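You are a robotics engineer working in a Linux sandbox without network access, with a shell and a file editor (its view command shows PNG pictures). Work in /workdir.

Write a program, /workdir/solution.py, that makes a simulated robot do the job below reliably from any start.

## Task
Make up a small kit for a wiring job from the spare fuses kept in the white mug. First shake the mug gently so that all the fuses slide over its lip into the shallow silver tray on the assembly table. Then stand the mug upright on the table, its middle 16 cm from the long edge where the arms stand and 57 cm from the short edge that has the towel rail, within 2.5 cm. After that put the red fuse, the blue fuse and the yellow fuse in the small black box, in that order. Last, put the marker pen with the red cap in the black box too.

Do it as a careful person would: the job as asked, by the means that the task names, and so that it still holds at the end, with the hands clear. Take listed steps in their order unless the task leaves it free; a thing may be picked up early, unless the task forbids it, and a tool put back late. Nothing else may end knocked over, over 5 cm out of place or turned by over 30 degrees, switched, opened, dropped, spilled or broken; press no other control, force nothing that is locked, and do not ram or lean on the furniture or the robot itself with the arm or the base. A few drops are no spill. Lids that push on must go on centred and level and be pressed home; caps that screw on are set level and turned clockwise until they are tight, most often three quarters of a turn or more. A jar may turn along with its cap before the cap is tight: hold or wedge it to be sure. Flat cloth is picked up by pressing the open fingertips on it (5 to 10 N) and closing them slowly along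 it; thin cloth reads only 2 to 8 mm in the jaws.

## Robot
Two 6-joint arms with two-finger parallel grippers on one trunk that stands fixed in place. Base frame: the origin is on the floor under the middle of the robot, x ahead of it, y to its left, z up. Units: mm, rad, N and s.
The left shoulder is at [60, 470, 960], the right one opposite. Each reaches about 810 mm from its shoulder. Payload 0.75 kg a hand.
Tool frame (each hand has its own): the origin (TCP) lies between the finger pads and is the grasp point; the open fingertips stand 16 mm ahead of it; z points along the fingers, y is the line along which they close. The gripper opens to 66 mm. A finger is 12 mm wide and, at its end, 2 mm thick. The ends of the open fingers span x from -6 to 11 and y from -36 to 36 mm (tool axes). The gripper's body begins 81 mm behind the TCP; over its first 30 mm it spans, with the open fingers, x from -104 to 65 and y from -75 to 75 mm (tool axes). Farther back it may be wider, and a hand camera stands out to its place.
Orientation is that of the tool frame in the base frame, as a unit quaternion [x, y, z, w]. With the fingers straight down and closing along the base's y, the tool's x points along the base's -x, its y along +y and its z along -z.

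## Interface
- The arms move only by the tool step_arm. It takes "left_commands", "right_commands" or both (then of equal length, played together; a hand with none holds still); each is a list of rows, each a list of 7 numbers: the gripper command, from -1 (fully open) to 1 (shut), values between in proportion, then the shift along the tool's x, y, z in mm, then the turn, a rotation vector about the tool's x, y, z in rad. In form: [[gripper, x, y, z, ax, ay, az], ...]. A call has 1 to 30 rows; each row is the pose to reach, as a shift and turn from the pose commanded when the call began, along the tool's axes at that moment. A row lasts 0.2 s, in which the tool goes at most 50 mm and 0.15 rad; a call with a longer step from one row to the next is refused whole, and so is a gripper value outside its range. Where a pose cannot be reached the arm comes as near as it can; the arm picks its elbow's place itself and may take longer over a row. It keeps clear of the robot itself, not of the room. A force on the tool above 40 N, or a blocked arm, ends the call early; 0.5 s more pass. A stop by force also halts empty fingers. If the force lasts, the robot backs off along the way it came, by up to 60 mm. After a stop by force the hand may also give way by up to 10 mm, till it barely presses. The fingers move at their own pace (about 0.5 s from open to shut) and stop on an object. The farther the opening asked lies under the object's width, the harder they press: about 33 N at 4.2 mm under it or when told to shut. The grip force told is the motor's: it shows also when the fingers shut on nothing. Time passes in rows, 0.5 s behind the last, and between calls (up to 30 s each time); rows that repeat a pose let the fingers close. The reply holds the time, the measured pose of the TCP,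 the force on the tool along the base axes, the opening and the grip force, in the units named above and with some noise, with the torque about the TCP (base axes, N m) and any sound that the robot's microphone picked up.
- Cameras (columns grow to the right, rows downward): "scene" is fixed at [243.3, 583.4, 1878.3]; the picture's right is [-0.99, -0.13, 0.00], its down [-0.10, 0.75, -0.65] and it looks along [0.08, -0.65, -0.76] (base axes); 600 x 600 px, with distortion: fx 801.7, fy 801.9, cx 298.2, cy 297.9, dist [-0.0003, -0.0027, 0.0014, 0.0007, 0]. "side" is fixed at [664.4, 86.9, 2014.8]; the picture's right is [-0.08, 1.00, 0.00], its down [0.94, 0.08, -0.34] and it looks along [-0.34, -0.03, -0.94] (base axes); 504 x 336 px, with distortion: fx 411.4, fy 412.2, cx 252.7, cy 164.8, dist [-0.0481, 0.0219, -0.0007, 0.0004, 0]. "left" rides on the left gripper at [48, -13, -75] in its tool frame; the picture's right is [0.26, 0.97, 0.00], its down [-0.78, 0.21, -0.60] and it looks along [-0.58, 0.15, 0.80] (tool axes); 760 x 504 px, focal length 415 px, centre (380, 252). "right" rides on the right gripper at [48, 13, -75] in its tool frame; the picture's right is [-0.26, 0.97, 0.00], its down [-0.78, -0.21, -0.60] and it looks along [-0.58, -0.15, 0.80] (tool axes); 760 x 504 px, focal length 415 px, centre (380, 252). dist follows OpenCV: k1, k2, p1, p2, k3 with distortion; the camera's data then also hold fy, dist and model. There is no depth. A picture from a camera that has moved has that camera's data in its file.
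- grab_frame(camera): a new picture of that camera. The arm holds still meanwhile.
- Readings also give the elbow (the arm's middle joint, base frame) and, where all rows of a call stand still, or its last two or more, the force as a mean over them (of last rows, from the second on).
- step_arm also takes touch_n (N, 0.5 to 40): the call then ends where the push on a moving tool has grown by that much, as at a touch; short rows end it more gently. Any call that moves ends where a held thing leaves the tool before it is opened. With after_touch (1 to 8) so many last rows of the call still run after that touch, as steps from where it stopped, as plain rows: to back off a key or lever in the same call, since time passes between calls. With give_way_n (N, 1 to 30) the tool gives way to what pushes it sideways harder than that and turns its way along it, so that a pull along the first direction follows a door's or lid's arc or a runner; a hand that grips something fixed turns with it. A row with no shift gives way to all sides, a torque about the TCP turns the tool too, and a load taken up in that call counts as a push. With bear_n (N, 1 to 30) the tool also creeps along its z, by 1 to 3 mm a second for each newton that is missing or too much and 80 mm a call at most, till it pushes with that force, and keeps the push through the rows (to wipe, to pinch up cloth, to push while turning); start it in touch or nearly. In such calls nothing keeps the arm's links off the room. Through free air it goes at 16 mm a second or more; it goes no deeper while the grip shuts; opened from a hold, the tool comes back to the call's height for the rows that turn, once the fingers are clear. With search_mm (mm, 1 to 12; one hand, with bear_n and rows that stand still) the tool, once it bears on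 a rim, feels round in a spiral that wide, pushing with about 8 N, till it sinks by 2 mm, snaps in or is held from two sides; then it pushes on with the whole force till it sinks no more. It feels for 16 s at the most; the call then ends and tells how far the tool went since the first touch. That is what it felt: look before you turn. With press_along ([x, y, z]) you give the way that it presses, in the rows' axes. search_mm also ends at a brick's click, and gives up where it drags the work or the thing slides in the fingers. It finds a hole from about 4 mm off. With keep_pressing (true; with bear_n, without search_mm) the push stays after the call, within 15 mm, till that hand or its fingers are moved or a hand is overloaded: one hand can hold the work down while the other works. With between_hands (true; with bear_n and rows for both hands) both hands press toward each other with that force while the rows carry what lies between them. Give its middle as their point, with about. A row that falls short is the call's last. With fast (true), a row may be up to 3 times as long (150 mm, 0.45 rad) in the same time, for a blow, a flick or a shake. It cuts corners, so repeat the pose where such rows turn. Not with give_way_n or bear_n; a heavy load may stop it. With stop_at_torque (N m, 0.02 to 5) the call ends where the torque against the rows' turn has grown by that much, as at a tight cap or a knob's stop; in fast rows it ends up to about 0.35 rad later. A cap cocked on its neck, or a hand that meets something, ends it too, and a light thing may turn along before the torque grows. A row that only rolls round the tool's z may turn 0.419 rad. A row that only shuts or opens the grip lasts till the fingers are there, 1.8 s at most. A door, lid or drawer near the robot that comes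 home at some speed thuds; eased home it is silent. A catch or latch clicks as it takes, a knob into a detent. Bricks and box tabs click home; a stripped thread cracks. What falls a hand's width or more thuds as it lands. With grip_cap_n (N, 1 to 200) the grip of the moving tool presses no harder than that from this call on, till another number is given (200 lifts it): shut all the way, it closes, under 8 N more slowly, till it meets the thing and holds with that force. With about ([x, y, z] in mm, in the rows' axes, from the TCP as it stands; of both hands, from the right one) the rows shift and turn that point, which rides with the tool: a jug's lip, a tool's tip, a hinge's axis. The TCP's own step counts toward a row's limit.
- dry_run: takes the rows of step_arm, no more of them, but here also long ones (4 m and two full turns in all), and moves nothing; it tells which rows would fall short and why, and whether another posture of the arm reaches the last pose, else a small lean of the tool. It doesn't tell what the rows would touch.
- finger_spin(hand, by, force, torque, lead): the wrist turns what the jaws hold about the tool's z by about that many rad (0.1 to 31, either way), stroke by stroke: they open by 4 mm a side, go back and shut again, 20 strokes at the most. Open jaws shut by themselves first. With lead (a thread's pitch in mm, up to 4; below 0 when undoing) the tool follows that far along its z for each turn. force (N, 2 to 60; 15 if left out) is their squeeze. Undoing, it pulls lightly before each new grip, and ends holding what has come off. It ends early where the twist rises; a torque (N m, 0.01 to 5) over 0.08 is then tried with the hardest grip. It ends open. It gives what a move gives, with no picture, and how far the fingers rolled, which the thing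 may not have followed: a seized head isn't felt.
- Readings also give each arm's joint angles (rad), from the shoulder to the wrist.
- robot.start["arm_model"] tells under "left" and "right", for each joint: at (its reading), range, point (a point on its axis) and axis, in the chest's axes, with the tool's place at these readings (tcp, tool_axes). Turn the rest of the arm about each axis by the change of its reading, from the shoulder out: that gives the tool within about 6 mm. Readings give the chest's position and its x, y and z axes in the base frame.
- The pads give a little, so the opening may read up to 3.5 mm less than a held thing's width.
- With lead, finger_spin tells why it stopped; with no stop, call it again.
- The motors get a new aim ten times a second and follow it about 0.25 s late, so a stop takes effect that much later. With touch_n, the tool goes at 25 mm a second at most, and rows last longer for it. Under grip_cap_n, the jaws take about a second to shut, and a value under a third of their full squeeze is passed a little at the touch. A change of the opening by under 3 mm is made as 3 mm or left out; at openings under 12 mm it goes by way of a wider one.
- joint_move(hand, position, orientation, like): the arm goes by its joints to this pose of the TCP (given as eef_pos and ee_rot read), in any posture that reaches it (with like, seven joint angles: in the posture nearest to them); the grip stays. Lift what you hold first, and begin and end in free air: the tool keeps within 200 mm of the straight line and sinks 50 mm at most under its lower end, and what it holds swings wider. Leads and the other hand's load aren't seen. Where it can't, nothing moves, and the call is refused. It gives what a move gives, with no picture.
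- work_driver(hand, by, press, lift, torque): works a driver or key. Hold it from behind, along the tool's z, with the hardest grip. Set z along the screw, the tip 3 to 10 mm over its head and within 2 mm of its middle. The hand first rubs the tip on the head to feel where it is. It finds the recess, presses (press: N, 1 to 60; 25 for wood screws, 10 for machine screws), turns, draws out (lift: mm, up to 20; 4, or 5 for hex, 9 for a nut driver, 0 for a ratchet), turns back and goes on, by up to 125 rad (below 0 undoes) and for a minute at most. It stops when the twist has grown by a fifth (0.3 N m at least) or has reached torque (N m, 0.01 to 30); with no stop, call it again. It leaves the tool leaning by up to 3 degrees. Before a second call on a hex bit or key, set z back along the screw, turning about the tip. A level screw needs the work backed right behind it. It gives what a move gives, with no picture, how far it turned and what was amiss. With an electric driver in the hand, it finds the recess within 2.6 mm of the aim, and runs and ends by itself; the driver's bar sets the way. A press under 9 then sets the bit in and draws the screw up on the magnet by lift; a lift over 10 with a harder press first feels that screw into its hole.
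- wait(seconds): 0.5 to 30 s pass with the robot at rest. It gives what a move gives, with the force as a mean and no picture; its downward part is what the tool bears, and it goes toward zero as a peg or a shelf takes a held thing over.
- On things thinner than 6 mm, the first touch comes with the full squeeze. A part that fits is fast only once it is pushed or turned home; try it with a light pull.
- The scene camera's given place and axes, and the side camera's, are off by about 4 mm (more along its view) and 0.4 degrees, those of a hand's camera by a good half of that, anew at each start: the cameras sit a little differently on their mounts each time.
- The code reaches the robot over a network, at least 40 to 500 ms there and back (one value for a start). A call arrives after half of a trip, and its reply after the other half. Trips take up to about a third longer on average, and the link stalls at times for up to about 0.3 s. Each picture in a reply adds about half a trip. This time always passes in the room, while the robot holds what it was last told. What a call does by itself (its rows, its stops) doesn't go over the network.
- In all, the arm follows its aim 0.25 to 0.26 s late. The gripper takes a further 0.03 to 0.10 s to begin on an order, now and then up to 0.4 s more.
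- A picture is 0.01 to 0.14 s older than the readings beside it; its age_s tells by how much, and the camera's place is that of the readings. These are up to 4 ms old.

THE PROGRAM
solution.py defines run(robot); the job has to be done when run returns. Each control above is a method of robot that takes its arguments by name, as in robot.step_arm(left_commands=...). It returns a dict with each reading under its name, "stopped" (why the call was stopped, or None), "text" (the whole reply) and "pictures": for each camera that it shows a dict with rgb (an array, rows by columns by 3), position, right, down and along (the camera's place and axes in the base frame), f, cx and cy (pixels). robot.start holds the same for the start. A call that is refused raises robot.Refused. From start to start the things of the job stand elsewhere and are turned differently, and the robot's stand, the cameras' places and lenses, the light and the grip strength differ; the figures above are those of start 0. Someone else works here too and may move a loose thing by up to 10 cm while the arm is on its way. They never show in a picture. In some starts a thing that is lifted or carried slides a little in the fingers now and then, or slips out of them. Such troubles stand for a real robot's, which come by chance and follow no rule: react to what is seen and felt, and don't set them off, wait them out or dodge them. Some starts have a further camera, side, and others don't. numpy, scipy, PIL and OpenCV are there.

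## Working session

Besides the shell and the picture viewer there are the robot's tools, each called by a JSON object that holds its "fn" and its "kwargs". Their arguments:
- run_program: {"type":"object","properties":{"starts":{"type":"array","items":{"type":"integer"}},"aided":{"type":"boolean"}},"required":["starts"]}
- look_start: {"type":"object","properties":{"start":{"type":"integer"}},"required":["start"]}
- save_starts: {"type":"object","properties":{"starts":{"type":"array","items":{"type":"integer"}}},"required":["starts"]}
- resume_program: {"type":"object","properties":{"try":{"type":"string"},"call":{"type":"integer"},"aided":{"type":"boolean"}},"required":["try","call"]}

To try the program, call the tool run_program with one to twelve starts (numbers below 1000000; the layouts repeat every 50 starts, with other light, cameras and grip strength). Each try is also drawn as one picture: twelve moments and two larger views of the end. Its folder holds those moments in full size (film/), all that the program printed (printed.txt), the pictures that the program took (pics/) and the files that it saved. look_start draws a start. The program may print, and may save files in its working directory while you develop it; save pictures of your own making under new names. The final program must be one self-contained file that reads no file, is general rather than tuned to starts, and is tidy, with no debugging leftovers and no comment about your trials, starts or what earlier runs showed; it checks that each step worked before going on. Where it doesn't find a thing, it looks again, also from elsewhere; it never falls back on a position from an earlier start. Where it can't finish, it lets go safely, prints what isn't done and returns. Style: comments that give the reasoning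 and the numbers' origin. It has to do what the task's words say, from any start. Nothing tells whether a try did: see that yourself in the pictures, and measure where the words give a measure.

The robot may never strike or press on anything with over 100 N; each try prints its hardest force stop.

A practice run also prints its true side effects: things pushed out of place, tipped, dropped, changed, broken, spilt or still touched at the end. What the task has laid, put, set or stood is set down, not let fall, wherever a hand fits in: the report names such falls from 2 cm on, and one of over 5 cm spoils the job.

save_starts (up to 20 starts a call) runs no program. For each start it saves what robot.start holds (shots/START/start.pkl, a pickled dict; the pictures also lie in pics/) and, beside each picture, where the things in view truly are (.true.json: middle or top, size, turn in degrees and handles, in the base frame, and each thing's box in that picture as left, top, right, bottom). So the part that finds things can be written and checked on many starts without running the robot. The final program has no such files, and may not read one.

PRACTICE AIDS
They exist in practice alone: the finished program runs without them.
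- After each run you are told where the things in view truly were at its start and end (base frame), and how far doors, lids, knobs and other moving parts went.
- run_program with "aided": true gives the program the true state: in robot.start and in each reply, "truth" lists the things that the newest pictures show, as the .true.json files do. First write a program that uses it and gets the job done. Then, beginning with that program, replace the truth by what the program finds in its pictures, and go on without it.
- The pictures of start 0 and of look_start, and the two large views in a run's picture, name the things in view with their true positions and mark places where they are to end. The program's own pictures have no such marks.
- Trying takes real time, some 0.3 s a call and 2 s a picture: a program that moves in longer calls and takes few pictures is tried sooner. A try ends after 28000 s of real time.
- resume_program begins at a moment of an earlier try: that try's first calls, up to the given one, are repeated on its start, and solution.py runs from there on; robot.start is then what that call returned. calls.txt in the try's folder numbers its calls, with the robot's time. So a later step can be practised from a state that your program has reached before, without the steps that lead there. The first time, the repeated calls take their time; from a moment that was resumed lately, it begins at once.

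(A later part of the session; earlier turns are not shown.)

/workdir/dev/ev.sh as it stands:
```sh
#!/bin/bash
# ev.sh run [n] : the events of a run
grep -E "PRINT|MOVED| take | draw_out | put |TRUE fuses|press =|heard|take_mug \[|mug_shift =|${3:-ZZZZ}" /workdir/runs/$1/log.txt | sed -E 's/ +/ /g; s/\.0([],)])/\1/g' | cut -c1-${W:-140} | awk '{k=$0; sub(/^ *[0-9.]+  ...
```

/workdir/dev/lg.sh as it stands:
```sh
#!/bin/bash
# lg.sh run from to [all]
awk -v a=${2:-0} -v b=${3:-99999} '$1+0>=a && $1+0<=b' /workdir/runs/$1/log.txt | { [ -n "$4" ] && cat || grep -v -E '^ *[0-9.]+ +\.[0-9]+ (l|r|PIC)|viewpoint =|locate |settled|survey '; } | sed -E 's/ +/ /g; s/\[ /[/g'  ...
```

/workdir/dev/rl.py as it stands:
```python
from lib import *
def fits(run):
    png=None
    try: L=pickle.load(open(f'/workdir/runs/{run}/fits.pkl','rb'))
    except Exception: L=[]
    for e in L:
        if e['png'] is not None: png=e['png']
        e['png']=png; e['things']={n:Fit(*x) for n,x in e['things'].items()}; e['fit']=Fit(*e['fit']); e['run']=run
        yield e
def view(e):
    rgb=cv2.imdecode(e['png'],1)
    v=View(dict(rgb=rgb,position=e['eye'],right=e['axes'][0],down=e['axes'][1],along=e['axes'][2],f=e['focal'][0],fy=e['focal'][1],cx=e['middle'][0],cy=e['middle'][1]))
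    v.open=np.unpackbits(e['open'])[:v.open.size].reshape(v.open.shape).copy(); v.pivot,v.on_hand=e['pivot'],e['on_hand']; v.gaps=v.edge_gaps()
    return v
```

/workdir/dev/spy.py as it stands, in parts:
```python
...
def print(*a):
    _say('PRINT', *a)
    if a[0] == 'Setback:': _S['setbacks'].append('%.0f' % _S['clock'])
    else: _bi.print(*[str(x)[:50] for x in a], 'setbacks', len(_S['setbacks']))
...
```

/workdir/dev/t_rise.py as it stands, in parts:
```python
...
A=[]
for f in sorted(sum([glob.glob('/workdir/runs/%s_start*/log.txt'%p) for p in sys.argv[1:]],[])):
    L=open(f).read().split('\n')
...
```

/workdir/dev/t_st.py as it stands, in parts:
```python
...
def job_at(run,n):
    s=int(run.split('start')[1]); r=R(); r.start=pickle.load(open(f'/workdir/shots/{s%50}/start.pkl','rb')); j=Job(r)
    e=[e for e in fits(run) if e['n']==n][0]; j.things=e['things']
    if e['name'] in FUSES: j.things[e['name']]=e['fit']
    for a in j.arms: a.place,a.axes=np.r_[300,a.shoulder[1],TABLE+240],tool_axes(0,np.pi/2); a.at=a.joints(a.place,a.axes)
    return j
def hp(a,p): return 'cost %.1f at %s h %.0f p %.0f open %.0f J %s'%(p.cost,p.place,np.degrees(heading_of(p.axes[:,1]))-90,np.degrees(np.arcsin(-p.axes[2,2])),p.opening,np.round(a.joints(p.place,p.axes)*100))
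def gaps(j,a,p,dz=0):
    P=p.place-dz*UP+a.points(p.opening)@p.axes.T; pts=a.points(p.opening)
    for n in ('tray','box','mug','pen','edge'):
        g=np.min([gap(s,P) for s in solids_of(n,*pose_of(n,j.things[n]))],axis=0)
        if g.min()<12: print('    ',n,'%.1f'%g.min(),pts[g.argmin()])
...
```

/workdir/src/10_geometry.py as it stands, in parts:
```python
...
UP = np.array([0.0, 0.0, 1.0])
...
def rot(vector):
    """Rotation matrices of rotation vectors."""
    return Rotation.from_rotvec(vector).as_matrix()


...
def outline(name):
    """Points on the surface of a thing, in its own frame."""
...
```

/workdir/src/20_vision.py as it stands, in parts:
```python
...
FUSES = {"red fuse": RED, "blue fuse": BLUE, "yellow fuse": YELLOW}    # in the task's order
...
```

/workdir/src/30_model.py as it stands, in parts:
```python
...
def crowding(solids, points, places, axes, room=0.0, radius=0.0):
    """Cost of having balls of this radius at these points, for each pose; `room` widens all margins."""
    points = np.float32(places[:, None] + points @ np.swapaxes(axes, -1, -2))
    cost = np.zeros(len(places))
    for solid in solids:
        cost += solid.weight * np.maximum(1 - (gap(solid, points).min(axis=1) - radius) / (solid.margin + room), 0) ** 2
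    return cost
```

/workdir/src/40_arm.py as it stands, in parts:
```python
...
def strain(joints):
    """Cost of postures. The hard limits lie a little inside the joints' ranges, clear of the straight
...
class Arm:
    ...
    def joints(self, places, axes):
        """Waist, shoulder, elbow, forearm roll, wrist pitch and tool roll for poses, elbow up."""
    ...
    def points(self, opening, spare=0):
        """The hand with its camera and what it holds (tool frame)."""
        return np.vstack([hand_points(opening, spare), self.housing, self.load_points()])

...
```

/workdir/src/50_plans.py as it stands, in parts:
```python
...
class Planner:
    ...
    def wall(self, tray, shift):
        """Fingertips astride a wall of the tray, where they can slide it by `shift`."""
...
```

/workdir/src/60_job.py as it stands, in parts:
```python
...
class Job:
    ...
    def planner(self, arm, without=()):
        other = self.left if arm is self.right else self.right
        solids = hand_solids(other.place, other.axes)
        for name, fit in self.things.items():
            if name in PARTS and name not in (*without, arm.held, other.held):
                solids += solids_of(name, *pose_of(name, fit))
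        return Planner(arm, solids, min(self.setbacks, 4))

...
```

{"fn": "run_program", "kwargs": {"starts": [117,128,138,161,143,144,152,153,158,141,167,184], "aided": true}}

```text
start 117: the program ran to its end; ended at 691 s after 277 calls; force stops 0; side effects: none; picture: runs/032_start117/film.png
truly, at the start (base frame, mm): mug middle [512.0, 130.0, 967.0], turned -180.0 degrees; parts tray middle [558.0, -14.0, 935.0], turned 175.0 degrees; assembly table top [783.0, -223.0, 920.0], turned -90.0 degrees; fuse middle [532.0, 118.0, 931.0], turned -90.0 degrees; parts tray middle [451.0, -207.0, 947.0], turned -31.0 degrees; fuse middle [532.0, 143.0, 936.0], turned -90.0 degrees; fuse middle [532.0, 145.0, 943.0], turned -98.0 degrees; marker pen middle [410.0, -23.0, 929.0], turned -71.0 degrees; sponge middle [685.0, -400.0, 936.0]
truly, at the end (base frame, mm): mug middle [518.0, 119.0, 967.0], turned -174.0 degrees; parts tray middle [566.0, -12.0, 935.0], turned 174.0 degrees; assembly table top [783.0, -223.0, 920.0], turned -90.0 degrees; fuse middle [452.0, -203.0, 928.0], turned 143.0 degrees; parts tray middle [452.0, -206.0, 947.0], turned -30.0 degrees; fuse middle [485.0, -231.0, 928.0], turned 129.0 degrees; fuse middle [421.0, -176.0, 928.0], turned -38.0 degrees; marker pen middle [447.0, -205.0, 941.0], turned -75.0 degrees; radiator cap middle [670.0, 435.0, 935.0], turned -10.0 degrees; sponge middle [685.0, -400.0, 936.0]
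truly, parts that move: cap tester pump handle turns from 0 (shut) to 35 (open) degrees: -0 at the start, -0 to -0 on the way, -0 at the end; cap tester bleed button slides from 0 (shut) to 6 (open) mm: -0 at the start, -0 to -0 on the way, -0 at the end; ring filer crank turns from 0 (shut) to 360 (open) degrees: 0 at the start, 0 to 0 on the way, 0 at the end
All done. setbacks 0
RESULT mug axis [ 5.9 -9. ] cpu 179 setbacks 0

start 128: the program ran to its end; ended at 564 s after 245 calls; force stops 0; side effects: none; picture: runs/032_start128/film.png
truly, at the start (base frame, mm): mug middle [462.0, 130.0, 967.0], turned -180.0 degrees; parts tray middle [507.0, -15.0, 935.0], turned -72.0 degrees; assembly table top [732.0, -223.0, 920.0], turned -90.0 degrees; fuse middle [482.0, 118.0, 931.0], turned -90.0 degrees; parts tray middle [485.0, -349.0, 947.0], turned 79.0 degrees; fuse middle [482.0, 145.0, 943.0], turned -98.0 degrees; marker pen middle [358.0, -117.0, 929.0], turned 65.0 degrees; radiator cap middle [620.0, 435.0, 935.0], turned -10.0 degrees; sponge middle [635.0, -400.0, 936.0]; cap tester pump handle middle [706.0, 520.0, 1063.0], turned to -0.0 degrees (shut 0.0, open 35.0)
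truly, at the end (base frame, mm): mug middle [469.0, 121.0, 967.0], turned -159.0 degrees; parts tray middle [507.0, -15.0, 935.0], turned -72.0 degrees; assembly table top [732.0, -223.0, 920.0], turned -90.0 degrees; fuse middle [498.0, -354.0, 928.0], turned -125.0 degrees; parts tray middle [488.0, -344.0, 947.0], turned 78.0 degrees; fuse middle [487.0, -308.0, 928.0], turned 86.0 degrees; fuse middle [454.0, -356.0, 938.0], turned -57.0 degrees; marker pen middle [486.0, -336.0, 941.0], turned -56.0 degrees; radiator cap middle [620.0, 435.0, 935.0], turned -10.0 degrees; sponge middle [635.0, -400.0, 936.0]; cap tester pump handle middle [706.0, 520.0, 1063.0], turned to -0.0 degrees (shut 0.0, open 35.0)
truly, parts that move: cap tester pump handle turns from 0 (shut) to 35 (open) degrees: -0 at the start, -0 to -0 on the way, -0 at the end; cap tester bleed button slides from 0 (shut) to 6 (open) mm: -0 at the start, -0 to -0 on the way, -0 at the end; ring filer crank turns from 0 (shut) to 360 (open) degrees: 0 at the start, 0 to 0 on the way, 0 at the end
All done. setbacks 0
RESULT mug axis [ 6.7 -2.2] cpu 136 setbacks 0

start 138: the program ran to its end; ended at 776 s after 367 calls; force stops 0; side effects: none; picture: runs/032_start138/film.png
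truly, at the start (base frame, mm): mug middle [462.0, 180.0, 967.0], turned -180.0 degrees; parts tray middle [535.0, 3.0, 935.0], turned -89.0 degrees; assembly table top [732.0, -173.0, 920.0], turned -90.0 degrees; fuse middle [482.0, 168.0, 931.0], turned -90.0 degrees; parts tray middle [421.0, -217.0, 947.0], turned -17.0 degrees; fuse middle [482.0, 193.0, 936.0], turned -90.0 degrees; fuse middle [482.0, 195.0, 943.0], turned -98.0 degrees; marker pen middle [357.0, 12.0, 929.0], turned 82.0 degrees; sponge middle [635.0, -350.0, 936.0]; spanner middle [625.0, 70.0, 923.0], turned -86.0 degrees
truly, at the end (base frame, mm): mug middle [467.0, 173.0, 967.0], turned -162.0 degrees; parts tray middle [539.0, 3.0, 935.0], turned -88.0 degrees; assembly table top [732.0, -173.0, 920.0], turned -90.0 degrees; fuse middle [438.0, -216.0, 928.0], turned -102.0 degrees; parts tray middle [422.0, -216.0, 947.0], turned -17.0 degrees; fuse middle [396.0, -200.0, 928.0], turned -12.0 degrees; fuse middle [412.0, -248.0, 928.0], turned 78.0 degrees; marker pen middle [423.0, -215.0, 941.0], turned 25.0 degrees; radiator cap middle [620.0, 485.0, 935.0], turned -10.0 degrees; sponge middle [635.0, -350.0, 936.0]; cap tester pump handle middle [706.0, 570.0, 1063.0], turned to -0.0 degrees (shut 0.0, open 35.0)
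truly, parts that move: cap tester pump handle turns from 0 (shut) to 35 (open) degrees: -0 at the start, -0 to -0 on the way, -0 at the end; cap tester bleed button slides from 0 (shut) to 6 (open) mm: -0 at the start, -0 to -0 on the way, -0 at the end; ring filer crank turns from 0 (shut) to 360 (open) degrees: 0 at the start, 0 to 0 on the way, 0 at the end
All done. setbacks 1
RESULT mug axis [ 5.1 -1.1] cpu 202 setbacks 1

start 161: the program ran to its end; ended at 577 s after 267 calls; force stops 0; side effects: none; picture: runs/032_start161/film.png
truly, at the start (base frame, mm): mug middle [412.0, 230.0, 967.0], turned -180.0 degrees; parts tray middle [435.0, 66.0, 935.0], turned 82.0 degrees; assembly table top [682.0, -123.0, 920.0], turned -90.0 degrees; fuse middle [432.0, 218.0, 931.0], turned -90.0 degrees; parts tray middle [388.0, -123.0, 947.0], turned 12.0 degrees; fuse middle [432.0, 243.0, 936.0], turned -90.0 degrees; fuse middle [432.0, 245.0, 943.0], turned -98.0 degrees; marker pen middle [303.0, 51.0, 929.0], turned -120.0 degrees; sponge middle [585.0, -300.0, 936.0]; spanner middle [575.0, 120.0, 923.0], turned -86.0 degrees; radiator cap middle [570.0, 535.0, 935.0], turned -10.0 degrees
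truly, at the end (base frame, mm): mug middle [416.0, 228.0, 967.0], turned -179.0 degrees; parts tray middle [436.0, 67.0, 935.0], turned 82.0 degrees; assembly table top [682.0, -123.0, 920.0], turned -90.0 degrees; fuse middle [402.0, -93.0, 928.0], turned 64.0 degrees; parts tray middle [383.0, -124.0, 947.0], turned 12.0 degrees; fuse middle [389.0, -124.0, 928.0], turned -30.0 degrees; fuse middle [354.0, -114.0, 928.0], turned -26.0 degrees; marker pen middle [382.0, -125.0, 941.0], turned -126.0 degrees; sponge middle [585.0, -300.0, 936.0]
truly, parts that move: cap tester pump handle turns from 0 (shut) to 35 (open) degrees: -0 at the start, -0 to -0 on the way, -0 at the end; cap tester bleed button slides from 0 (shut) to 6 (open) mm: -0 at the start, -0 to -0 on the way, -0 at the end; ring filer crank turns from 0 (shut) to 360 (open) degrees: 0 at the start, 0 to 0 on the way, 0 at the end
All done. setbacks 0
RESULT mug axis [ 5.  -1.7] cpu 158 setbacks 0

start 143: the program ran to its end; ended at 774 s after 356 calls; force stops 0; side effects: none; picture: runs/032_start143/film.png
truly, at the start (base frame, mm): mug middle [462.0, 130.0, 967.0], turned -180.0 degrees; parts tray middle [512.0, -64.0, 935.0], turned 90.0 degrees; assembly table top [732.0, -223.0, 920.0], turned -90.0 degrees; fuse middle [482.0, 118.0, 931.0], turned -90.0 degrees; parts tray middle [455.0, -349.0, 947.0], turned -169.0 degrees; fuse middle [482.0, 143.0, 936.0], turned -90.0 degrees; fuse middle [482.0, 145.0, 943.0], turned -98.0 degrees; marker pen middle [362.0, -55.0, 929.0], turned -75.0 degrees; sponge middle [635.0, -400.0, 936.0]
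truly, at the end (base frame, mm): mug middle [464.0, 120.0, 967.0], turned -175.0 degrees; parts tray middle [511.0, -66.0, 935.0], turned 88.0 degrees; assembly table top [732.0, -223.0, 920.0], turned -90.0 degrees; fuse middle [454.0, -344.0, 928.0], turned 17.0 degrees; parts tray middle [452.0, -351.0, 947.0], turned -169.0 degrees; fuse middle [472.0, -380.0, 928.0], turned -161.0 degrees; fuse middle [427.0, -377.0, 938.0], turned -78.0 degrees; marker pen middle [453.0, -349.0, 941.0], turned -28.0 degrees; sponge middle [635.0, -400.0, 936.0]
truly, parts that move: cap tester pump handle turns from 0 (shut) to 35 (open) degrees: -0 at the start, -0 to -0 on the way, -0 at the end; cap tester bleed button slides from 0 (shut) to 6 (open) mm: -0 at the start, -0 to -0 on the way, -0 at the end; ring filer crank turns from 0 (shut) to 360 (open) degrees: 0 at the start, 0 to 0 on the way, 0 at the end
All done. setbacks 1
RESULT mug axis [ 2.9 -8.3] cpu 227 setbacks 1

start 144: the program ran to its end; ended at 498 s after 243 calls; force stops 0; side effects: none; picture: runs/032_start144/film.png
truly, at the start (base frame, mm): mug middle [362.0, 180.0, 967.0], turned -180.0 degrees; parts tray middle [381.0, -13.0, 935.0], turned 87.0 degrees; assembly table top [632.0, -173.0, 920.0], turned -90.0 degrees; fuse middle [382.0, 168.0, 931.0], turned -90.0 degrees; parts tray middle [354.0, -308.0, 947.0], turned -80.0 degrees; fuse middle [382.0, 193.0, 936.0], turned -90.0 degrees; fuse middle [382.0, 195.0, 943.0], turned -98.0 degrees; marker pen middle [256.0, -40.0, 929.0], turned -55.0 degrees; sponge middle [535.0, -350.0, 936.0]; spanner middle [525.0, 70.0, 923.0], turned -86.0 degrees; fitted oil filter middle [650.0, 40.0, 1028.0], turned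 -90.0 degrees; test port plug middle [650.0, 125.0, 973.0], turned -90.0 degrees; piston middle [620.0, -230.0, 972.0], turned -70.0 degrees; fuel injector middle [525.0, -120.0, 995.0], turned -90.0 degrees; radiator cap middle [520.0, 485.0, 935.0], turned -10.0 degrees
truly, at the end (base frame, mm): mug middle [365.0, 168.0, 967.0], turned -172.0 degrees; parts tray middle [383.0, -9.0, 935.0], turned 87.0 degrees; assembly table top [632.0, -173.0, 920.0], turned -90.0 degrees; fuse middle [351.0, -291.0, 928.0], turned -150.0 degrees; parts tray middle [354.0, -308.0, 947.0], turned -80.0 degrees; fuse middle [367.0, -336.0, 928.0], turned -164.0 degrees; fuse middle [326.0, -323.0, 928.0], turned 105.0 degrees; marker pen middle [353.0, -305.0, 941.0], turned -120.0 degrees; radiator cap middle [520.0, 485.0, 935.0], turned -10.0 degrees; cap tester pump handle middle [606.0, 570.0, 1063.0], turned to -0.0 degrees (shut 0.0, open 35.0); sponge middle [535.0, -350.0, 936.0]; cap tester bleed button middle [584.0, 614.0, 941.0], slid to -0.0 (shut 0.0, open 6.0); radiator cap middle [670.0, 485.0, 935.0], turned 10.0 degrees; piston middle [620.0, -230.0, 972.0], turned -70.0 degrees
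truly, parts that move: cap tester pump handle turns from 0 (shut) to 35 (open) degrees: -0 at the start, -0 to -0 on the way, -0 at the end; cap tester bleed button slides from 0 (shut) to 6 (open) mm: -0 at the start, -0 to -0 on the way, -0 at the end; ring filer crank turns from 0 (shut) to 360 (open) degrees: 0 at the start, 0 to 0 on the way, 0 at the end
All done. setbacks 0
RESULT mug axis [ 3.8 -9.4] cpu 139 setbacks 0

start 152: the program ran to its end; ended at 535 s after 241 calls; force stops 0; side effects: none; picture: runs/032_start152/film.png
truly, at the start (base frame, mm): mug middle [412.0, 130.0, 967.0], turned -180.0 degrees; parts tray middle [383.0, 21.0, 935.0], turned 179.0 degrees; assembly table top [682.0, -223.0, 920.0], turned -90.0 degrees; fuse middle [432.0, 118.0, 931.0], turned -90.0 degrees; parts tray middle [387.0, -331.0, 947.0], turned 92.0 degrees; fuse middle [432.0, 143.0, 936.0], turned -90.0 degrees; fuse middle [432.0, 145.0, 943.0], turned -98.0 degrees; marker pen middle [327.0, -144.0, 929.0], turned -83.0 degrees; sponge middle [585.0, -400.0, 936.0]; spanner middle [575.0, 20.0, 923.0], turned -86.0 degrees; fuel injector middle [575.0, -170.0, 995.0], turned -90.0 degrees
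truly, at the end (base frame, mm): mug middle [417.0, 122.0, 967.0], turned -153.0 degrees; parts tray middle [390.0, 24.0, 935.0], turned 177.0 degrees; assembly table top [682.0, -223.0, 920.0], turned -90.0 degrees; fuse middle [392.0, -329.0, 928.0], turned -74.0 degrees; parts tray middle [388.0, -330.0, 947.0], turned 92.0 degrees; fuse middle [425.0, -339.0, 932.0], turned 22.0 degrees; fuse middle [369.0, -301.0, 928.0], turned 41.0 degrees; marker pen middle [383.0, -326.0, 940.0], turned -129.0 degrees; radiator cap middle [570.0, 435.0, 935.0], turned -10.0 degrees; sponge middle [585.0, -400.0, 936.0]; fuel injector middle [575.0, -170.0, 995.0], turned -90.0 degrees
truly, parts that move: cap tester pump handle turns from 0 (shut) to 35 (open) degrees: -0 at the start, -0 to -0 on the way, -0 at the end; cap tester bleed button slides from 0 (shut) to 6 (open) mm: -0 at the start, -0 to -0 on the way, -0 at the end; ring filer crank turns from 0 (shut) to 360 (open) degrees: 0 at the start, 0 to 0 on the way, 0 at the end
All done. setbacks 0
RESULT mug axis [3.9 0.6] cpu 134 setbacks 0

start 153: the program ran to its end; ended at 505 s after 236 calls; force stops 0; side effects: none; picture: runs/032_start153/film.png
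truly, at the start (base frame, mm): mug middle [412.0, 130.0, 967.0], turned -180.0 degrees; parts tray middle [441.0, -88.0, 935.0], turned -128.0 degrees; assembly table top [682.0, -223.0, 920.0], turned -90.0 degrees; fuse middle [432.0, 118.0, 931.0], turned -90.0 degrees; parts tray middle [397.0, -306.0, 947.0], turned -56.0 degrees; fuse middle [432.0, 143.0, 936.0], turned -90.0 degrees; fuse middle [432.0, 145.0, 943.0], turned -98.0 degrees; marker pen middle [300.0, 9.0, 929.0], turned 91.0 degrees; radiator cap middle [570.0, 435.0, 935.0], turned -10.0 degrees; sponge middle [585.0, -400.0, 936.0]; cap tester pump handle middle [656.0, 520.0, 1063.0], turned to -0.0 degrees (shut 0.0, open 35.0); cap tester bleed button middle [634.0, 564.0, 941.0], slid to -0.0 (shut 0.0, open 6.0); fuel injector middle [575.0, -170.0, 995.0], turned -90.0 degrees
truly, at the end (base frame, mm): mug middle [411.0, 128.0, 967.0], turned -174.0 degrees; parts tray middle [439.0, -84.0, 935.0], turned -130.0 degrees; assembly table top [682.0, -223.0, 920.0], turned -90.0 degrees; fuse middle [387.0, -322.0, 928.0], turned -174.0 degrees; parts tray middle [394.0, -308.0, 947.0], turned -56.0 degrees; fuse middle [379.0, -276.0, 928.0], turned 21.0 degrees; fuse middle [421.0, -307.0, 928.0], turned 10.0 degrees; marker pen middle [397.0, -312.0, 940.0], turned 83.0 degrees; radiator cap middle [570.0, 435.0, 935.0], turned -10.0 degrees; sponge middle [585.0, -400.0, 936.0]; cap tester pump handle middle [656.0, 520.0, 1063.0], turned to -0.0 degrees (shut 0.0, open 35.0); cap tester bleed button middle [634.0, 564.0, 941.0], slid to -0.0 (shut 0.0, open 6.0); fuel injector middle [575.0, -170.0, 995.0], turned -90.0 degrees
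truly, parts that move: cap tester pump handle turns from 0 (shut) to 35 (open) degrees: -0 at the start, -0 to -0 on the way, -0 at the end; cap tester bleed button slides from 0 (shut) to 6 (open) mm: -0 at the start, -0 to -0 on the way, -0 at the end; ring filer crank turns from 0 (shut) to 360 (open) degrees: 0 at the start, 0 to 0 on the way, 0 at the end
All done. setbacks 0
RESULT mug axis [-0.1 -0. ] cpu 133 setbacks 0

start 158: the program ran to its end; ended at 503 s after 234 calls; force stops 0; side effects: none; picture: runs/032_start158/film.png
truly, at the start (base frame, mm): mug middle [412.0, 130.0, 967.0], turned -180.0 degrees; parts tray middle [452.0, -1.0, 935.0], turned -17.0 degrees; assembly table top [682.0, -223.0, 920.0], turned -90.0 degrees; fuse middle [432.0, 118.0, 931.0], turned -90.0 degrees; parts tray middle [436.0, -316.0, 947.0], turned 162.0 degrees; fuse middle [432.0, 143.0, 936.0], turned -90.0 degrees; fuse middle [432.0, 145.0, 943.0], turned -98.0 degrees; marker pen middle [326.0, -153.0, 929.0], turned -170.0 degrees; sponge middle [585.0, -400.0, 936.0]; spanner middle [575.0, 20.0, 923.0], turned -86.0 degrees; fuel injector middle [575.0, -170.0, 995.0], turned -90.0 degrees
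truly, at the end (base frame, mm): mug middle [417.0, 118.0, 967.0], turned -151.0 degrees; parts tray middle [452.0, -2.0, 935.0], turned -17.0 degrees; assembly table top [682.0, -223.0, 920.0], turned -90.0 degrees; fuse middle [433.0, -327.0, 928.0], turned -38.0 degrees; parts tray middle [438.0, -324.0, 947.0], turned 161.0 degrees; fuse middle [452.0, -293.0, 928.0], turned 65.0 degrees; fuse middle [462.0, -353.0, 928.0], turned -130.0 degrees; marker pen middle [436.0, -323.0, 941.0], turned 119.0 degrees; radiator cap middle [570.0, 435.0, 935.0], turned -10.0 degrees; sponge middle [585.0, -400.0, 936.0]; fuel injector middle [575.0, -170.0, 995.0], turned -90.0 degrees
truly, parts that move: cap tester pump handle turns from 0 (shut) to 35 (open) degrees: -0 at the start, -0 to -0 on the way, -0 at the end; cap tester bleed button slides from 0 (shut) to 6 (open) mm: -0 at the start, -0 to -0 on the way, -0 at the end; ring filer crank turns from 0 (shut) to 360 (open) degrees: 0 at the start, 0 to 0 on the way, 0 at the end
All done. setbacks 0
RESULT mug axis [ 3.6 -2.8] cpu 143 setbacks 0

start 141: the program ran to its end; ended at 777 s after 378 calls; force stops 0; side effects: none; picture: runs/032_start141/film.png
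truly, at the start (base frame, mm): mug middle [462.0, 130.0, 967.0], turned -180.0 degrees; parts tray middle [501.0, -32.0, 935.0], turned -93.0 degrees; assembly table top [732.0, -223.0, 920.0], turned -90.0 degrees; fuse middle [482.0, 118.0, 931.0], turned -90.0 degrees; parts tray middle [466.0, -321.0, 947.0], turned 165.0 degrees; fuse middle [482.0, 145.0, 943.0], turned -98.0 degrees; marker pen middle [356.0, -81.0, 929.0], turned -126.0 degrees; radiator cap middle [620.0, 435.0, 935.0], turned -10.0 degrees; sponge middle [635.0, -400.0, 936.0]; cap tester pump handle middle [706.0, 520.0, 1063.0], turned to -0.0 degrees (shut 0.0, open 35.0)
truly, at the end (base frame, mm): mug middle [465.0, 123.0, 967.0], turned -159.0 degrees; parts tray middle [500.0, -32.0, 935.0], turned -92.0 degrees; assembly table top [732.0, -223.0, 920.0], turned -90.0 degrees; fuse middle [462.0, -316.0, 928.0], turned -93.0 degrees; parts tray middle [467.0, -320.0, 947.0], turned 165.0 degrees; fuse middle [495.0, -335.0, 928.0], turned -126.0 degrees; fuse middle [489.0, -286.0, 928.0], turned 70.0 degrees; marker pen middle [461.0, -324.0, 940.0], turned -58.0 degrees; radiator cap middle [620.0, 435.0, 935.0], turned -10.0 degrees; sponge middle [635.0, -400.0, 936.0]; cap tester pump handle middle [706.0, 520.0, 1063.0], turned to -0.0 degrees (shut 0.0, open 35.0)
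truly, parts that move: cap tester pump handle turns from 0 (shut) to 35 (open) degrees: -0 at the start, -0 to -0 on the way, -0 at the end; cap tester bleed button slides from 0 (shut) to 6 (open) mm: -0 at the start, -0 to -0 on the way, -0 at the end; ring filer crank turns from 0 (shut) to 360 (open) degrees: 0 at the start, 0 to 0 on the way, 0 at the end
All done. setbacks 2
RESULT mug axis [ 2.7 -0.2] cpu 212 setbacks 2

start 167: the program ran to its end; ended at 670 s after 314 calls; force stops 0; side effects: none; picture: runs/032_start167/film.png
truly, at the start (base frame, mm): mug middle [512.0, 130.0, 967.0], turned -180.0 degrees; parts tray middle [558.0, -14.0, 935.0], turned 175.0 degrees; assembly table top [783.0, -223.0, 920.0], turned -90.0 degrees; fuse middle [532.0, 118.0, 931.0], turned -90.0 degrees; parts tray middle [451.0, -207.0, 947.0], turned -31.0 degrees; fuse middle [532.0, 143.0, 936.0], turned -90.0 degrees; fuse middle [532.0, 145.0, 943.0], turned -98.0 degrees; marker pen middle [410.0, -23.0, 929.0], turned -71.0 degrees; sponge middle [685.0, -400.0, 936.0]
truly, at the end (base frame, mm): mug middle [515.0, 127.0, 967.0], turned -165.0 degrees; parts tray middle [558.0, -14.0, 935.0], turned 175.0 degrees; assembly table top [783.0, -223.0, 920.0], turned -90.0 degrees; fuse middle [491.0, -194.0, 928.0], turned 21.0 degrees; parts tray middle [451.0, -208.0, 947.0], turned -31.0 degrees; fuse middle [453.0, -207.0, 928.0], turned -54.0 degrees; fuse middle [422.0, -189.0, 928.0], turned -129.0 degrees; marker pen middle [446.0, -210.0, 940.0], turned -73.0 degrees; radiator cap middle [670.0, 435.0, 935.0], turned -10.0 degrees; sponge middle [685.0, -400.0, 936.0]
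truly, parts that move: cap tester pump handle turns from 0 (shut) to 35 (open) degrees: -0 at the start, -0 to -0 on the way, -0 at the end; cap tester bleed button slides from 0 (shut) to 6 (open) mm: -0 at the start, -0 to -0 on the way, -0 at the end; ring filer crank turns from 0 (shut) to 360 (open) degrees: 0 at the start, 0 to 0 on the way, 0 at the end
All done. setbacks 0
RESULT mug axis [2.4 1.9] cpu 172 setbacks 0

start 184: the program ran to its end; ended at 1263 s after 558 calls; force stops 0; side effects: none; picture: runs/032_start184/film.png
truly, at the start (base frame, mm): mug middle [562.0, 180.0, 967.0], turned -180.0 degrees; parts tray middle [567.0, 22.0, 935.0], turned -76.0 degrees; assembly table top [832.0, -173.0, 920.0], turned -90.0 degrees; fuse middle [582.0, 168.0, 931.0], turned -90.0 degrees; parts tray middle [581.0, -200.0, 947.0], turned -83.0 degrees; fuse middle [582.0, 195.0, 943.0], turned -98.0 degrees; marker pen middle [450.0, -45.0, 929.0], turned 75.0 degrees
truly, at the end (base frame, mm): mug middle [569.0, 176.0, 967.0], turned -171.0 degrees; parts tray middle [556.0, -12.0, 935.0], turned -77.0 degrees; assembly table top [832.0, -173.0, 920.0], turned -90.0 degrees; fuse middle [593.0, -196.0, 928.0], turned -89.0 degrees; parts tray middle [586.0, -210.0, 947.0], turned -82.0 degrees; fuse middle [627.0, -215.0, 932.0], turned -82.0 degrees; fuse middle [563.0, -224.0, 928.0], turned 26.0 degrees; marker pen middle [591.0, -210.0, 941.0], turned 65.0 degrees
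truly, parts that move: cap tester bleed button slides from 0 (shut) to 6 (open) mm: -0 at the start, -0 to -0 on the way, -0 at the end; cap tester pump handle turns from 0 (shut) to 35 (open) degrees: -0 at the start, -0 to -0 on the way, -0 at the end; ring filer crank turns from 0 (shut) to 360 (open) degrees: 0 at the start, 0 to 0 on the way, 0 at the end
All done. setbacks 6
RESULT mug axis [ 7.8 -1. ] cpu 353 setbacks 6
```

```bash
cd /workdir/dev; python t_rise.py 032; python t_land.py '/workdir/runs/03[12]_start*/log.txt'; cd ..; grep -l leant runs/032*/log.txt; grep -H -E "Setback|heard" runs/032*/log.txt | sed -E 's/ +/ /g; s#runs/032_##; s#/log.txt##' | cut -c1-170; W=150 dev/ev.sh 032_start184 70 'slide_tray|put_tray_back =' | grep -v "press ="
```

```text
032_start117 354.4 min 4.0 eased 4.1 closed 3.6 elbow 74 pitch 50 Fmax 15 Fend 0 w 33.4 0
032_start128 353.6 min 0.6 eased 5.9 closed 5.7 elbow 99 pitch 50 Fmax 2 Fend 0 w 7.2 90
032_start138 437.2 min 4.0 eased 4.2 closed 4.1 elbow 87 pitch 60 Fmax 12 Fend 0 w 35.6 0
032_start161 381.0 min 1.9 eased 3.9 closed 4.6 elbow 86 pitch 60 Fmax 7 Fend 0 w 31.0 0
40
[[-1.1  0.   0.8  1.5  2.1  4. ]
 [-1.1  0.   1.1  2.1  3.9  5.9]
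 [-2.8 -0.   0.8  1.7  3.   5.7]]
eased 16 [0.3 0.6 2.2 5.3] closing rise [-1.2 -0.3 -0.1  0.7] [-1.6 -0.3  0.   0.9]
0 0.35 2 mean along -12 sd 6, farthest 33; wall gap 21; raised 1.00
0.35 0.7 8 mean along -4 sd 15, farthest 16; wall gap 21; raised 1.00
0.7 1.01 14 mean along -5 sd 11, farthest 17; wall gap 20; raised 1.00
start138: 473.2 PRINT Setback: the fingers didn't close on the yellow fuse alone
start141: 317.4 PRINT Setback: the fingers didn't close on the blue fuse alone
start141: 523.2 PRINT Setback: a finger landed beside the yellow fuse on something else
start143: 669.6 PRINT Setback: the pen isn't where it was
start184: 261.4 PRINT Setback: a finger landed beside the red fuse on something else
start184: 404.7 PRINT Setback: a finger landed beside the red fuse on something else
start184: 647.0 PRINT Setback: a finger landed beside the blue fuse on something else
start184: 728.5 PRINT Setback: the blue fuse didn't get down into the box
start184: 868.7 PRINT Setback: can't make out how the yellow fuse lies
start184: 979.5 PRINT Setback: a finger landed beside the yellow fuse on something else
 17.4 mug_shift = [-0.3 0. 0. ] 
 17.4 take_mug [-0.3 0. 0. ]
 123.0 TRUE fuses [([564, 68, 928], -33, 0), ([576, 36, 932], -65, 17), ([520, 69, 938], 118, 90)]
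 136.0 mug_shift = [-6.9 2.3 0. ] 
 145.8 slide_tray [-66.4 -74.8 0. ]
 194.6 slide_tray = True 
 198.4 MOVED tray [567, 22, 935] -77.0 -> [557, -13, 935] -77.0 0
 198.4 TRUE fuses [([555, 33, 928], -35, 0), ([567, 0, 928], -64, 0), ([511, 34, 938], 118, 90)]
 202.3 slide_tray [-68.9 -72.5 0. ]
 216.3 slide_tray = False 
 235.6 take left red fuse Plan(14.6 at [558.6 56.8 949.9] h -208 p 59 open 40)
 261.4 PRINT Setback: a finger landed beside the red fuse on something else
 279.6 TRUE fuses [([555, 33, 928], -35, 0), ([567, 0, 928], -64, 0), ([510, 34, 938], 119, 90)]
 282.5 slide_tray [-68.5 -72.8 0. ]
 295.7 slide_tray = False 
 313.8 draw_out left red fuse Plan(10.9 at [537.7 50.7 942.9] h -26 p 55 open 0) [ 1.3 -30. -0. ]
 359.9 TRUE fuses [([560, 7, 928], -37, 0), ([578, -20, 928], -49, 0), ([511, 34, 938], 120, 90)]
 363.7 slide_tray [-71.8 -69.6 0. ]
 377.8 slide_tray = False 
 377.8 take right red fuse Plan(9.2 at [568. 22.3 942.8] h 43 p 40 open 37)
 404.7 PRINT Setback: a finger landed beside the red fuse on something else
 419.9 slide_tray [-70.8 -70.6 0. ]
 433.4 slide_tray = False 
 446.4 take left red fuse Plan(3.4 at [548.6 22.4 941.3] h -40 p 50 open 48)
 476.5 put left tray
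 515.8 MOVED tray [557, -15, 935] -77.0 -> [553, -17, 935] -77.0 0
 515.8 TRUE fuses [([544, -48, 928], -52, 0), ([583, -29, 928], -40, 0), ([508, 30, 938], -180, 90)]
 518.9 take right red fuse Plan(3.7 at [543.8 -30.6 936.2] h 36 p 60 open 45)
 564.5 put right box
 604.5 MOVED box [582, -203, 947] -82.0 -> [585, -207, 947] -82.0 0
 604.5 TRUE fuses [([593, -197, 928], -86, 0), ([584, -28, 928], -40, 0), ([508, 31, 938], 127, 90)]
 614.4 slide_tray [-76.3 -64.6 0. ]
 622.9 slide_tray = False 
 622.9 take right blue fuse Plan(8.5 at [597. -14. 946.1] h 35 p 40 open 45)
 647.0 PRINT Setback: a finger landed beside the blue fuse on something else
 659.6 TRUE fuses [([593, -197, 928], -86, 0), ([586, -26, 928], -39, 0), ([510, 32, 938], -112, 90)]
 664.6 slide_tray [-74.1 -67.1 0. ]
 674.1 slide_tray = False 
 674.1 take right blue fuse Plan(5.1 at [572.1 -8.2 944.1] h 49 p 50 open 45)
 703.0 put right box
 728.5 PRINT Setback: the blue fuse didn't get down into the box
 736.5 put right box
 783.0 TRUE fuses [([594, -199, 928], -85, 0), ([626, -216, 932], -81, 15), ([513, 32, 938], 155, 90)]
 795.2 slide_tray [-65.2 -75.8 0. ]
 803.6 slide_tray = False 
 803.6 take right yellow fuse Plan(29.0 at [521.8 62.2 940. ] h -249 p 35 open 32)
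 818.8 slide_tray [-65.5 -75.5 0. ]
 825.3 slide_tray = False 
 832.6 draw_out left yellow fuse Plan(23.9 at [511. 45.5 946.4] h -43 p 60 open 0) [ 26.6 -13.8 -0. ]
 844.3 slide_tray [-67. -74.3 0. ]
 849.0 slide_tray = False 
 856.6 take left yellow fuse Plan(22.6 at [517.5 38.8 944.2] h -174 p 53 open 56)
 868.7 PRINT Setback: can't make out how the yellow fuse lies
 888.2 slide_tray [-64.9 -76.1 0. ]
 896.4 slide_tray = False 
 896.4 draw_out right yellow fuse Plan(17.5 at [504.7 44. 946.1] h 50 p 50 open 0) [ 21. -21.4 -0. ]
```

```bash
cd /workdir && W=170 dev/lg.sh 032_start184 696 772 all | sed -E 's/ +/ /g' | head -60
```

```text
 698.0 .299 r 6 [578.7 -15.9 946.7] F [-4. -3. 3.] w 28.3 13.9 J [76 97 61] 
 700.6 .300 r 10 [579. -16.4 964.2] F [-1. 0. -9.] w 28.3 13.6 J [75 93 67] 
 703.0 .301 r 9 [542.1 -45.2 995.7] F [18. 17. 1.] w 28.3 14.2 J [55 118 64] 
 703.0 box_up = False 
 703.0 box_up blue fuse
 703.0 put right box
 703.0 drop = Plan(11.9 at [556.8 -206.6 947.7] h 12 p 45 open 36) 
 703.0 steer right box Plan(11.9 at [556.8 -206.6 947.7] h 12 p 45 open 36) 91.0 65.0
 707.0 .302 r 10 [555.8 -208. 1051.5] F [16. 10. 1.] w 28.3 14.2 J [24 148 71] 
 708.8 .303 r 6 [556.8 -206.2 1043.6] F [2. 1. 7.] w 28.3 14.0 J [25 149 68] 
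 708.8 .304 PIC right
 708.8 #94 refine box [584.6 -195.9 926.5] h 104 tilt [-2. -3.] q 0.90 seen 0.42 ERR [-0.4 11.1 7. ] yaw 5.6 ttilt 0 0.4s
 711.1 .305 r 5 [552. -204.6 1015.8] F [2. 2. 6.] w 28.3 13.6 J [26 157 60] 
 711.1 .306 PIC right
 711.1 #95 refine box [580.6 -194.4 925.6] h 105 tilt [-2.1 -4.1] q 0.92 seen 0.48 ERR [-4.4 12.6 6.1] yaw 6.6 ttilt 0 0.4s
 711.1 steer = [547.8 -204.5 949.3] [] 
 714.0 .307 r 7 [548.1 -204.3 1004.5] F [16. 12. 0.] w 28.3 13.7 J [26 161 56] 
 715.0 .308 r 2 [548.6 -206. 1002.3] F [17. 12. -0.] w 28.3 13.5 J [26 163 54] 
 717.2 .309 r 8 [546.5 -203.4 1000.3] F [2. 3. 6.] w 28.3 14.4 J [26 164 53] 
 718.2 .310 r 2 [546.3 -203.1 998.1] F [-0. 1. 6.] w 28.3 13.9 J [26 164 53] 
 719.6 .311 r 4 [548.5 -205.2 990.8] F [1. 2. 8.] w 28.3 13.5 J [27 165 51] 
 720.8 .312 r 3 [548.3 -205.5 984.6] F [2. 2. 6.] w 28.3 14.0 J [28 166 50] 
 721.9 .313 r 3 [549.3 -204.4 979.6] F [1. 3. 8.] w 28.3 14.0 J [28 166 48] 
 723.3 .314 r 4 [550.2 -203.8 978.5] F [9. 4. 13.] w 28.3 13.8 J [28 168 45] 
 724.3 .315 r 2 [550.2 -203.8 978.4] F [8. 4. 15.] w 28.3 13.3 J [28 168 45] 
 725.3 .316 r 2 [550.4 -203.7 978.2] F [8. 5. 16.] w 28.3 13.9 J [28 168 45] 
 727.3 .317 r 7 [550.3 -203.3 978.6] F [-6. -5. 3.] w 28.3 13.7 J [29 167 46] 
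 728.5 .318 r 3 [550.4 -202.9 977.9] F [4. 3. 7.] w 28.3 13.9 J [29 168 45] 
 728.5 press = 32.9 | off [2.6 1.6 32.6]
 728.5 PRINT Setback: the blue fuse didn't get down into the box
 728.5 recover 
 729.9 .319 l 4 [299.2 466.6 1166.7] F [1. -1. 0.] w 39.2 0.0 J [-35 156 191] 
 731.3 .320 r 4 [550.4 -202.8 977.7] F [3. 3. 6.] w 28.3 13.5 J [29 168 45] 
 735.1 .321 r 16 [549.1 -201.1 1035.9] F [0. 1. -9.] w 28.3 14.2 J [23 155 62] 
 736.5 .322 r 4 [551.4 -205. 1045.1] F [-13. -9. -5.] w 28.3 13.8 J [23 152 67] 
 736.5 box_up blue fuse
 736.5 put right box
 736.5 locate right box
 736.5 viewpoint = Plan(6.9 at [507.4 -166.3 1078. ] h -62 p 66 open 66) 
 739.5 .323 r 12 [507.4 -166.9 1082. ] F [-17. -14. -11.] w 28.3 13.9 J [36 106 130] 
 739.5 .324 PIC right
 739.5 #96 search box [599.8 -192. 919.9] h 102 tilt [-1. 1.7] q 0.85 seen 0.56 ERR [15.8 15. 0.4] yaw 4.8 ttilt 0 0.4s
 739.5 drop = Plan(12.4 at [625.1 -197.5 947.9] h 12 p 60 open 36) 
 739.5 steer right box Plan(12.4 at [625.1 -197.5 947.9] h 12 p 60 open 36) 91.0 65.0
 745.2 .325 r 17 [626.4 -198.8 1055.7] F [-29. -14. -12.] w 28.3 14.1 J [71 59 133] 
 747.4 .326 r 8 [624. -196.6 1034.5] F [33. 17. 9.] w 28.3 13.9 J [68 71 125] 
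 747.4 .327 PIC right
 747.4 #97 refine box [592.5 -206.4 921.8] h 105 tilt [-2.1 0.6] q 0.97 seen 0.31 ERR [8.5 0.6 2.3] yaw 8.2 ttilt 0 0.3s
 750.3 .328 r 8 [618.3 -210.2 1015. ] F [27. 14. 6.] w 28.3 14.3 J [60 93 110] 
 750.3 .329 PIC right
 750.3 #98 refine box [591.9 -204.9 920.4] h 106 tilt [-2.2 0.4] q 0.93 seen 0.29 ERR [7.9 2.1 0.9] yaw 9.1 ttilt 0 0.3s
 750.3 steer = [617.5 -208.4 948.4] [] 
 752.3 .330 r 4 [617.2 -208.6 1008. ] F [27. 13. 5.] w 28.3 13.7 J [60 95 108] 
 753.6 .331 r 3 [617.1 -208.5 1005. ] F [25. 13. 5.] w 28.3 13.7 J [60 97 107] 
 755.0 .332 r 4 [618.1 -209.3 996.2] F [24. 12. 4.] w 28.3 14.1 J [59 100 103] 
 757.4 .333 r 9 [616.8 -206.9 987.9] F [6. 4. 6.] w 28.3 14.1 J [59 103 100] 
 758.5 .334 r 3 [618.1 -208.9 985. ] F [-5. -2. 2.] w 28.3 14.3 J [60 103 100] 
 759.7 .335 r 3 [617.7 -209.2 976.3] F [4. 2. 6.] w 28.3 13.5 J [60 105 98] 
 760.9 .336 r 3 [617.4 -208.7 969.9] F [7. 3. 5.] w 28.3 13.7 J [60 107 95] 
 762.1 .337 r 3 [617.8 -208.2 967. ] F [4. 2. 7.] w 28.3 14.0 J [60 108 94] 
```

```bash
cd /workdir && grep -E "search tray|put_tray_back|slide_tray =|MOVED tray|pour =" runs/032_start184/log.txt | sed -E 's/ +/ /g' | cut -c1-150 | awk 'NR<=9 || /put_tray|MOVED/ {print; next} {last[NR]=$0} END{for(i=NR-7;i<=NR;i++) if(i in last) print last[i]}'
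```

```text
 2.2 #2 search tray [571.8 11.5 920. ] h 102 tilt [0. 0.] q 0.74 seen 0.83 ERR [ 4.8 -10.5 0. ] yaw -2.1 ttilt 0 1.1s
 17.4 #8 search tray [571.8 11.5 920. ] h 102 tilt [0. 0.] q 0.73 seen 0.83 ERR [ 4.8 -10.5 0. ] yaw -2.1 ttilt 0 0.5s
 17.4 pour = [] 6.3 
 17.4 pour = [] 767.7 
 52.3 pour = [] 5.7 
 80.4 pour = False 
 123.0 #19 search tray [561. 32.5 918.3] h 110 tilt [ 0.5 -6.5] q 0.88 seen 0.69 ERR [-6. 10.5 -1.7] yaw 7.0 ttilt 0 0.6s
 123.0 pour = True 
 136.0 #24 search tray [571.6 12. 920. ] h 102 tilt [0. 0.] q 0.73 seen 0.83 ERR [ 4.6 -10. 0. ] yaw -0.7 ttilt 0 0.9s
 198.4 MOVED tray [567.0, 22.0, 935.0] -77.0 -> [557.0, -13.0, 935.0] -77.0 0
 515.8 MOVED tray [557.0, -15.0, 935.0] -77.0 -> [553.0, -17.0, 935.0] -77.0 0
1089.1 put_tray_back 
1101.6 put_tray_back = False 
1101.6 put_tray_back 
1111.5 put_tray_back = False 
1111.5 put_tray_back 
1120.5 put_tray_back = False 
1120.5 put_tray_back 
1130.1 put_tray_back = False 
1130.1 put_tray_back 
1138.8 put_tray_back = False 
1138.8 put_tray_back 
1148.6 put_tray_back = False 
1148.6 put_tray_back 
1157.0 put_tray_back = False 
1157.0 put_tray_back 
1161.9 put_tray_back = True 
1153.0 #159 search tray [549.7 2.4 918.2] h 108 tilt [-1.5 -7.6] q 0.91 seen 0.81 ERR [-6.3 14.4 -1.8] yaw 4.6 ttilt 0 0.4s
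1157.0 slide_tray = False 
1161.9 #161 search tray [564.7 20.6 917.7] h 108 tilt [-5. -0.8] q 0.79 seen 0.81 ERR [ 8.7 32.6 -2.3] yaw 4.8 ttilt 0 0.5s
1257.2 #179 search tray [560.7 -21.7 920. ] h 102 tilt [0. 0.] q 0.72 seen 0.83 ERR [ 4.7 -9.7 0. ] yaw -0.7 ttilt 0 1.0s
```

```bash
cd /workdir && grep -E "slide_tray|wall =" runs/032_start184/log.txt | sed -E 's/ +/ /g' | cut -c1-150 | (head -4; echo; tail -9); cat > dev/t_back.py <<'EOF'
from t_st import *
j=job_at('032_start184',159); arm=j.right; tray,edge=j.things['tray'],j.things['edge']
print({n:f.place for n,f in j.things.items()})
wanted=np.array([11,30.,0])
plan, staying = j.planner(arm).wall(tray, wanted), j.planner(arm, ["tray", *FUSES]).solids
print(hp(arm,plan)); gaps(j,arm,plan)
for f in (0,.3,.6,1):
    s=(wanted*f)[None]
    print(f,strain(arm.joints(plan.place+s,plan.axes)),crowding(staying, outline("tray"), tray.place + s, rot(tray.heading * UP), room=8),crowding(staying, arm.points(plan.opening), plan.place + s, plan.axes, room=3))
EOF
cd dev; python t_back.py
```

```text
 145.8 slide_tray [-66.4 -74.8 0. ]
 160.5 wall = Plan(2.0 at [562.3 -43.4 949. ] h 17 p 50 open 22) 
 194.6 slide_tray = True 
 202.3 slide_tray [-68.9 -72.5 0. ]

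{'edge': array([426.,   0., 920.]), 'mug': array([590.2, 171. , 920. ]), 'tray': array([568.8,   7.9, 920.7]), 'box': array([ 594.8, -199.2,  921. ]), 'pen': array([450.7, -17. , 945.1]), 'red fuse': array([ 603. , -182.6,  937.5]), 'blue fuse': array([ 639.6, -194.5,  938.5]), 'yellow fuse': array([ 573. , -201.6,  939.5])}
cost 2.9 at [572.7 -73.1 949.9] h 18 p 50 open 22 J [ 74.  87.  88. -39.  78.  62.]
     tray 4.7 [  8.9 -11.   16. ]
     box 8.5 [ 33. -75. -72.]
0 [0.] [0.] [0.]
0.3 [0.1] [0.5] [0.]
0.6 [0.5] [5.7] [0.]
1 [1.4] [20.3] [0.]
```

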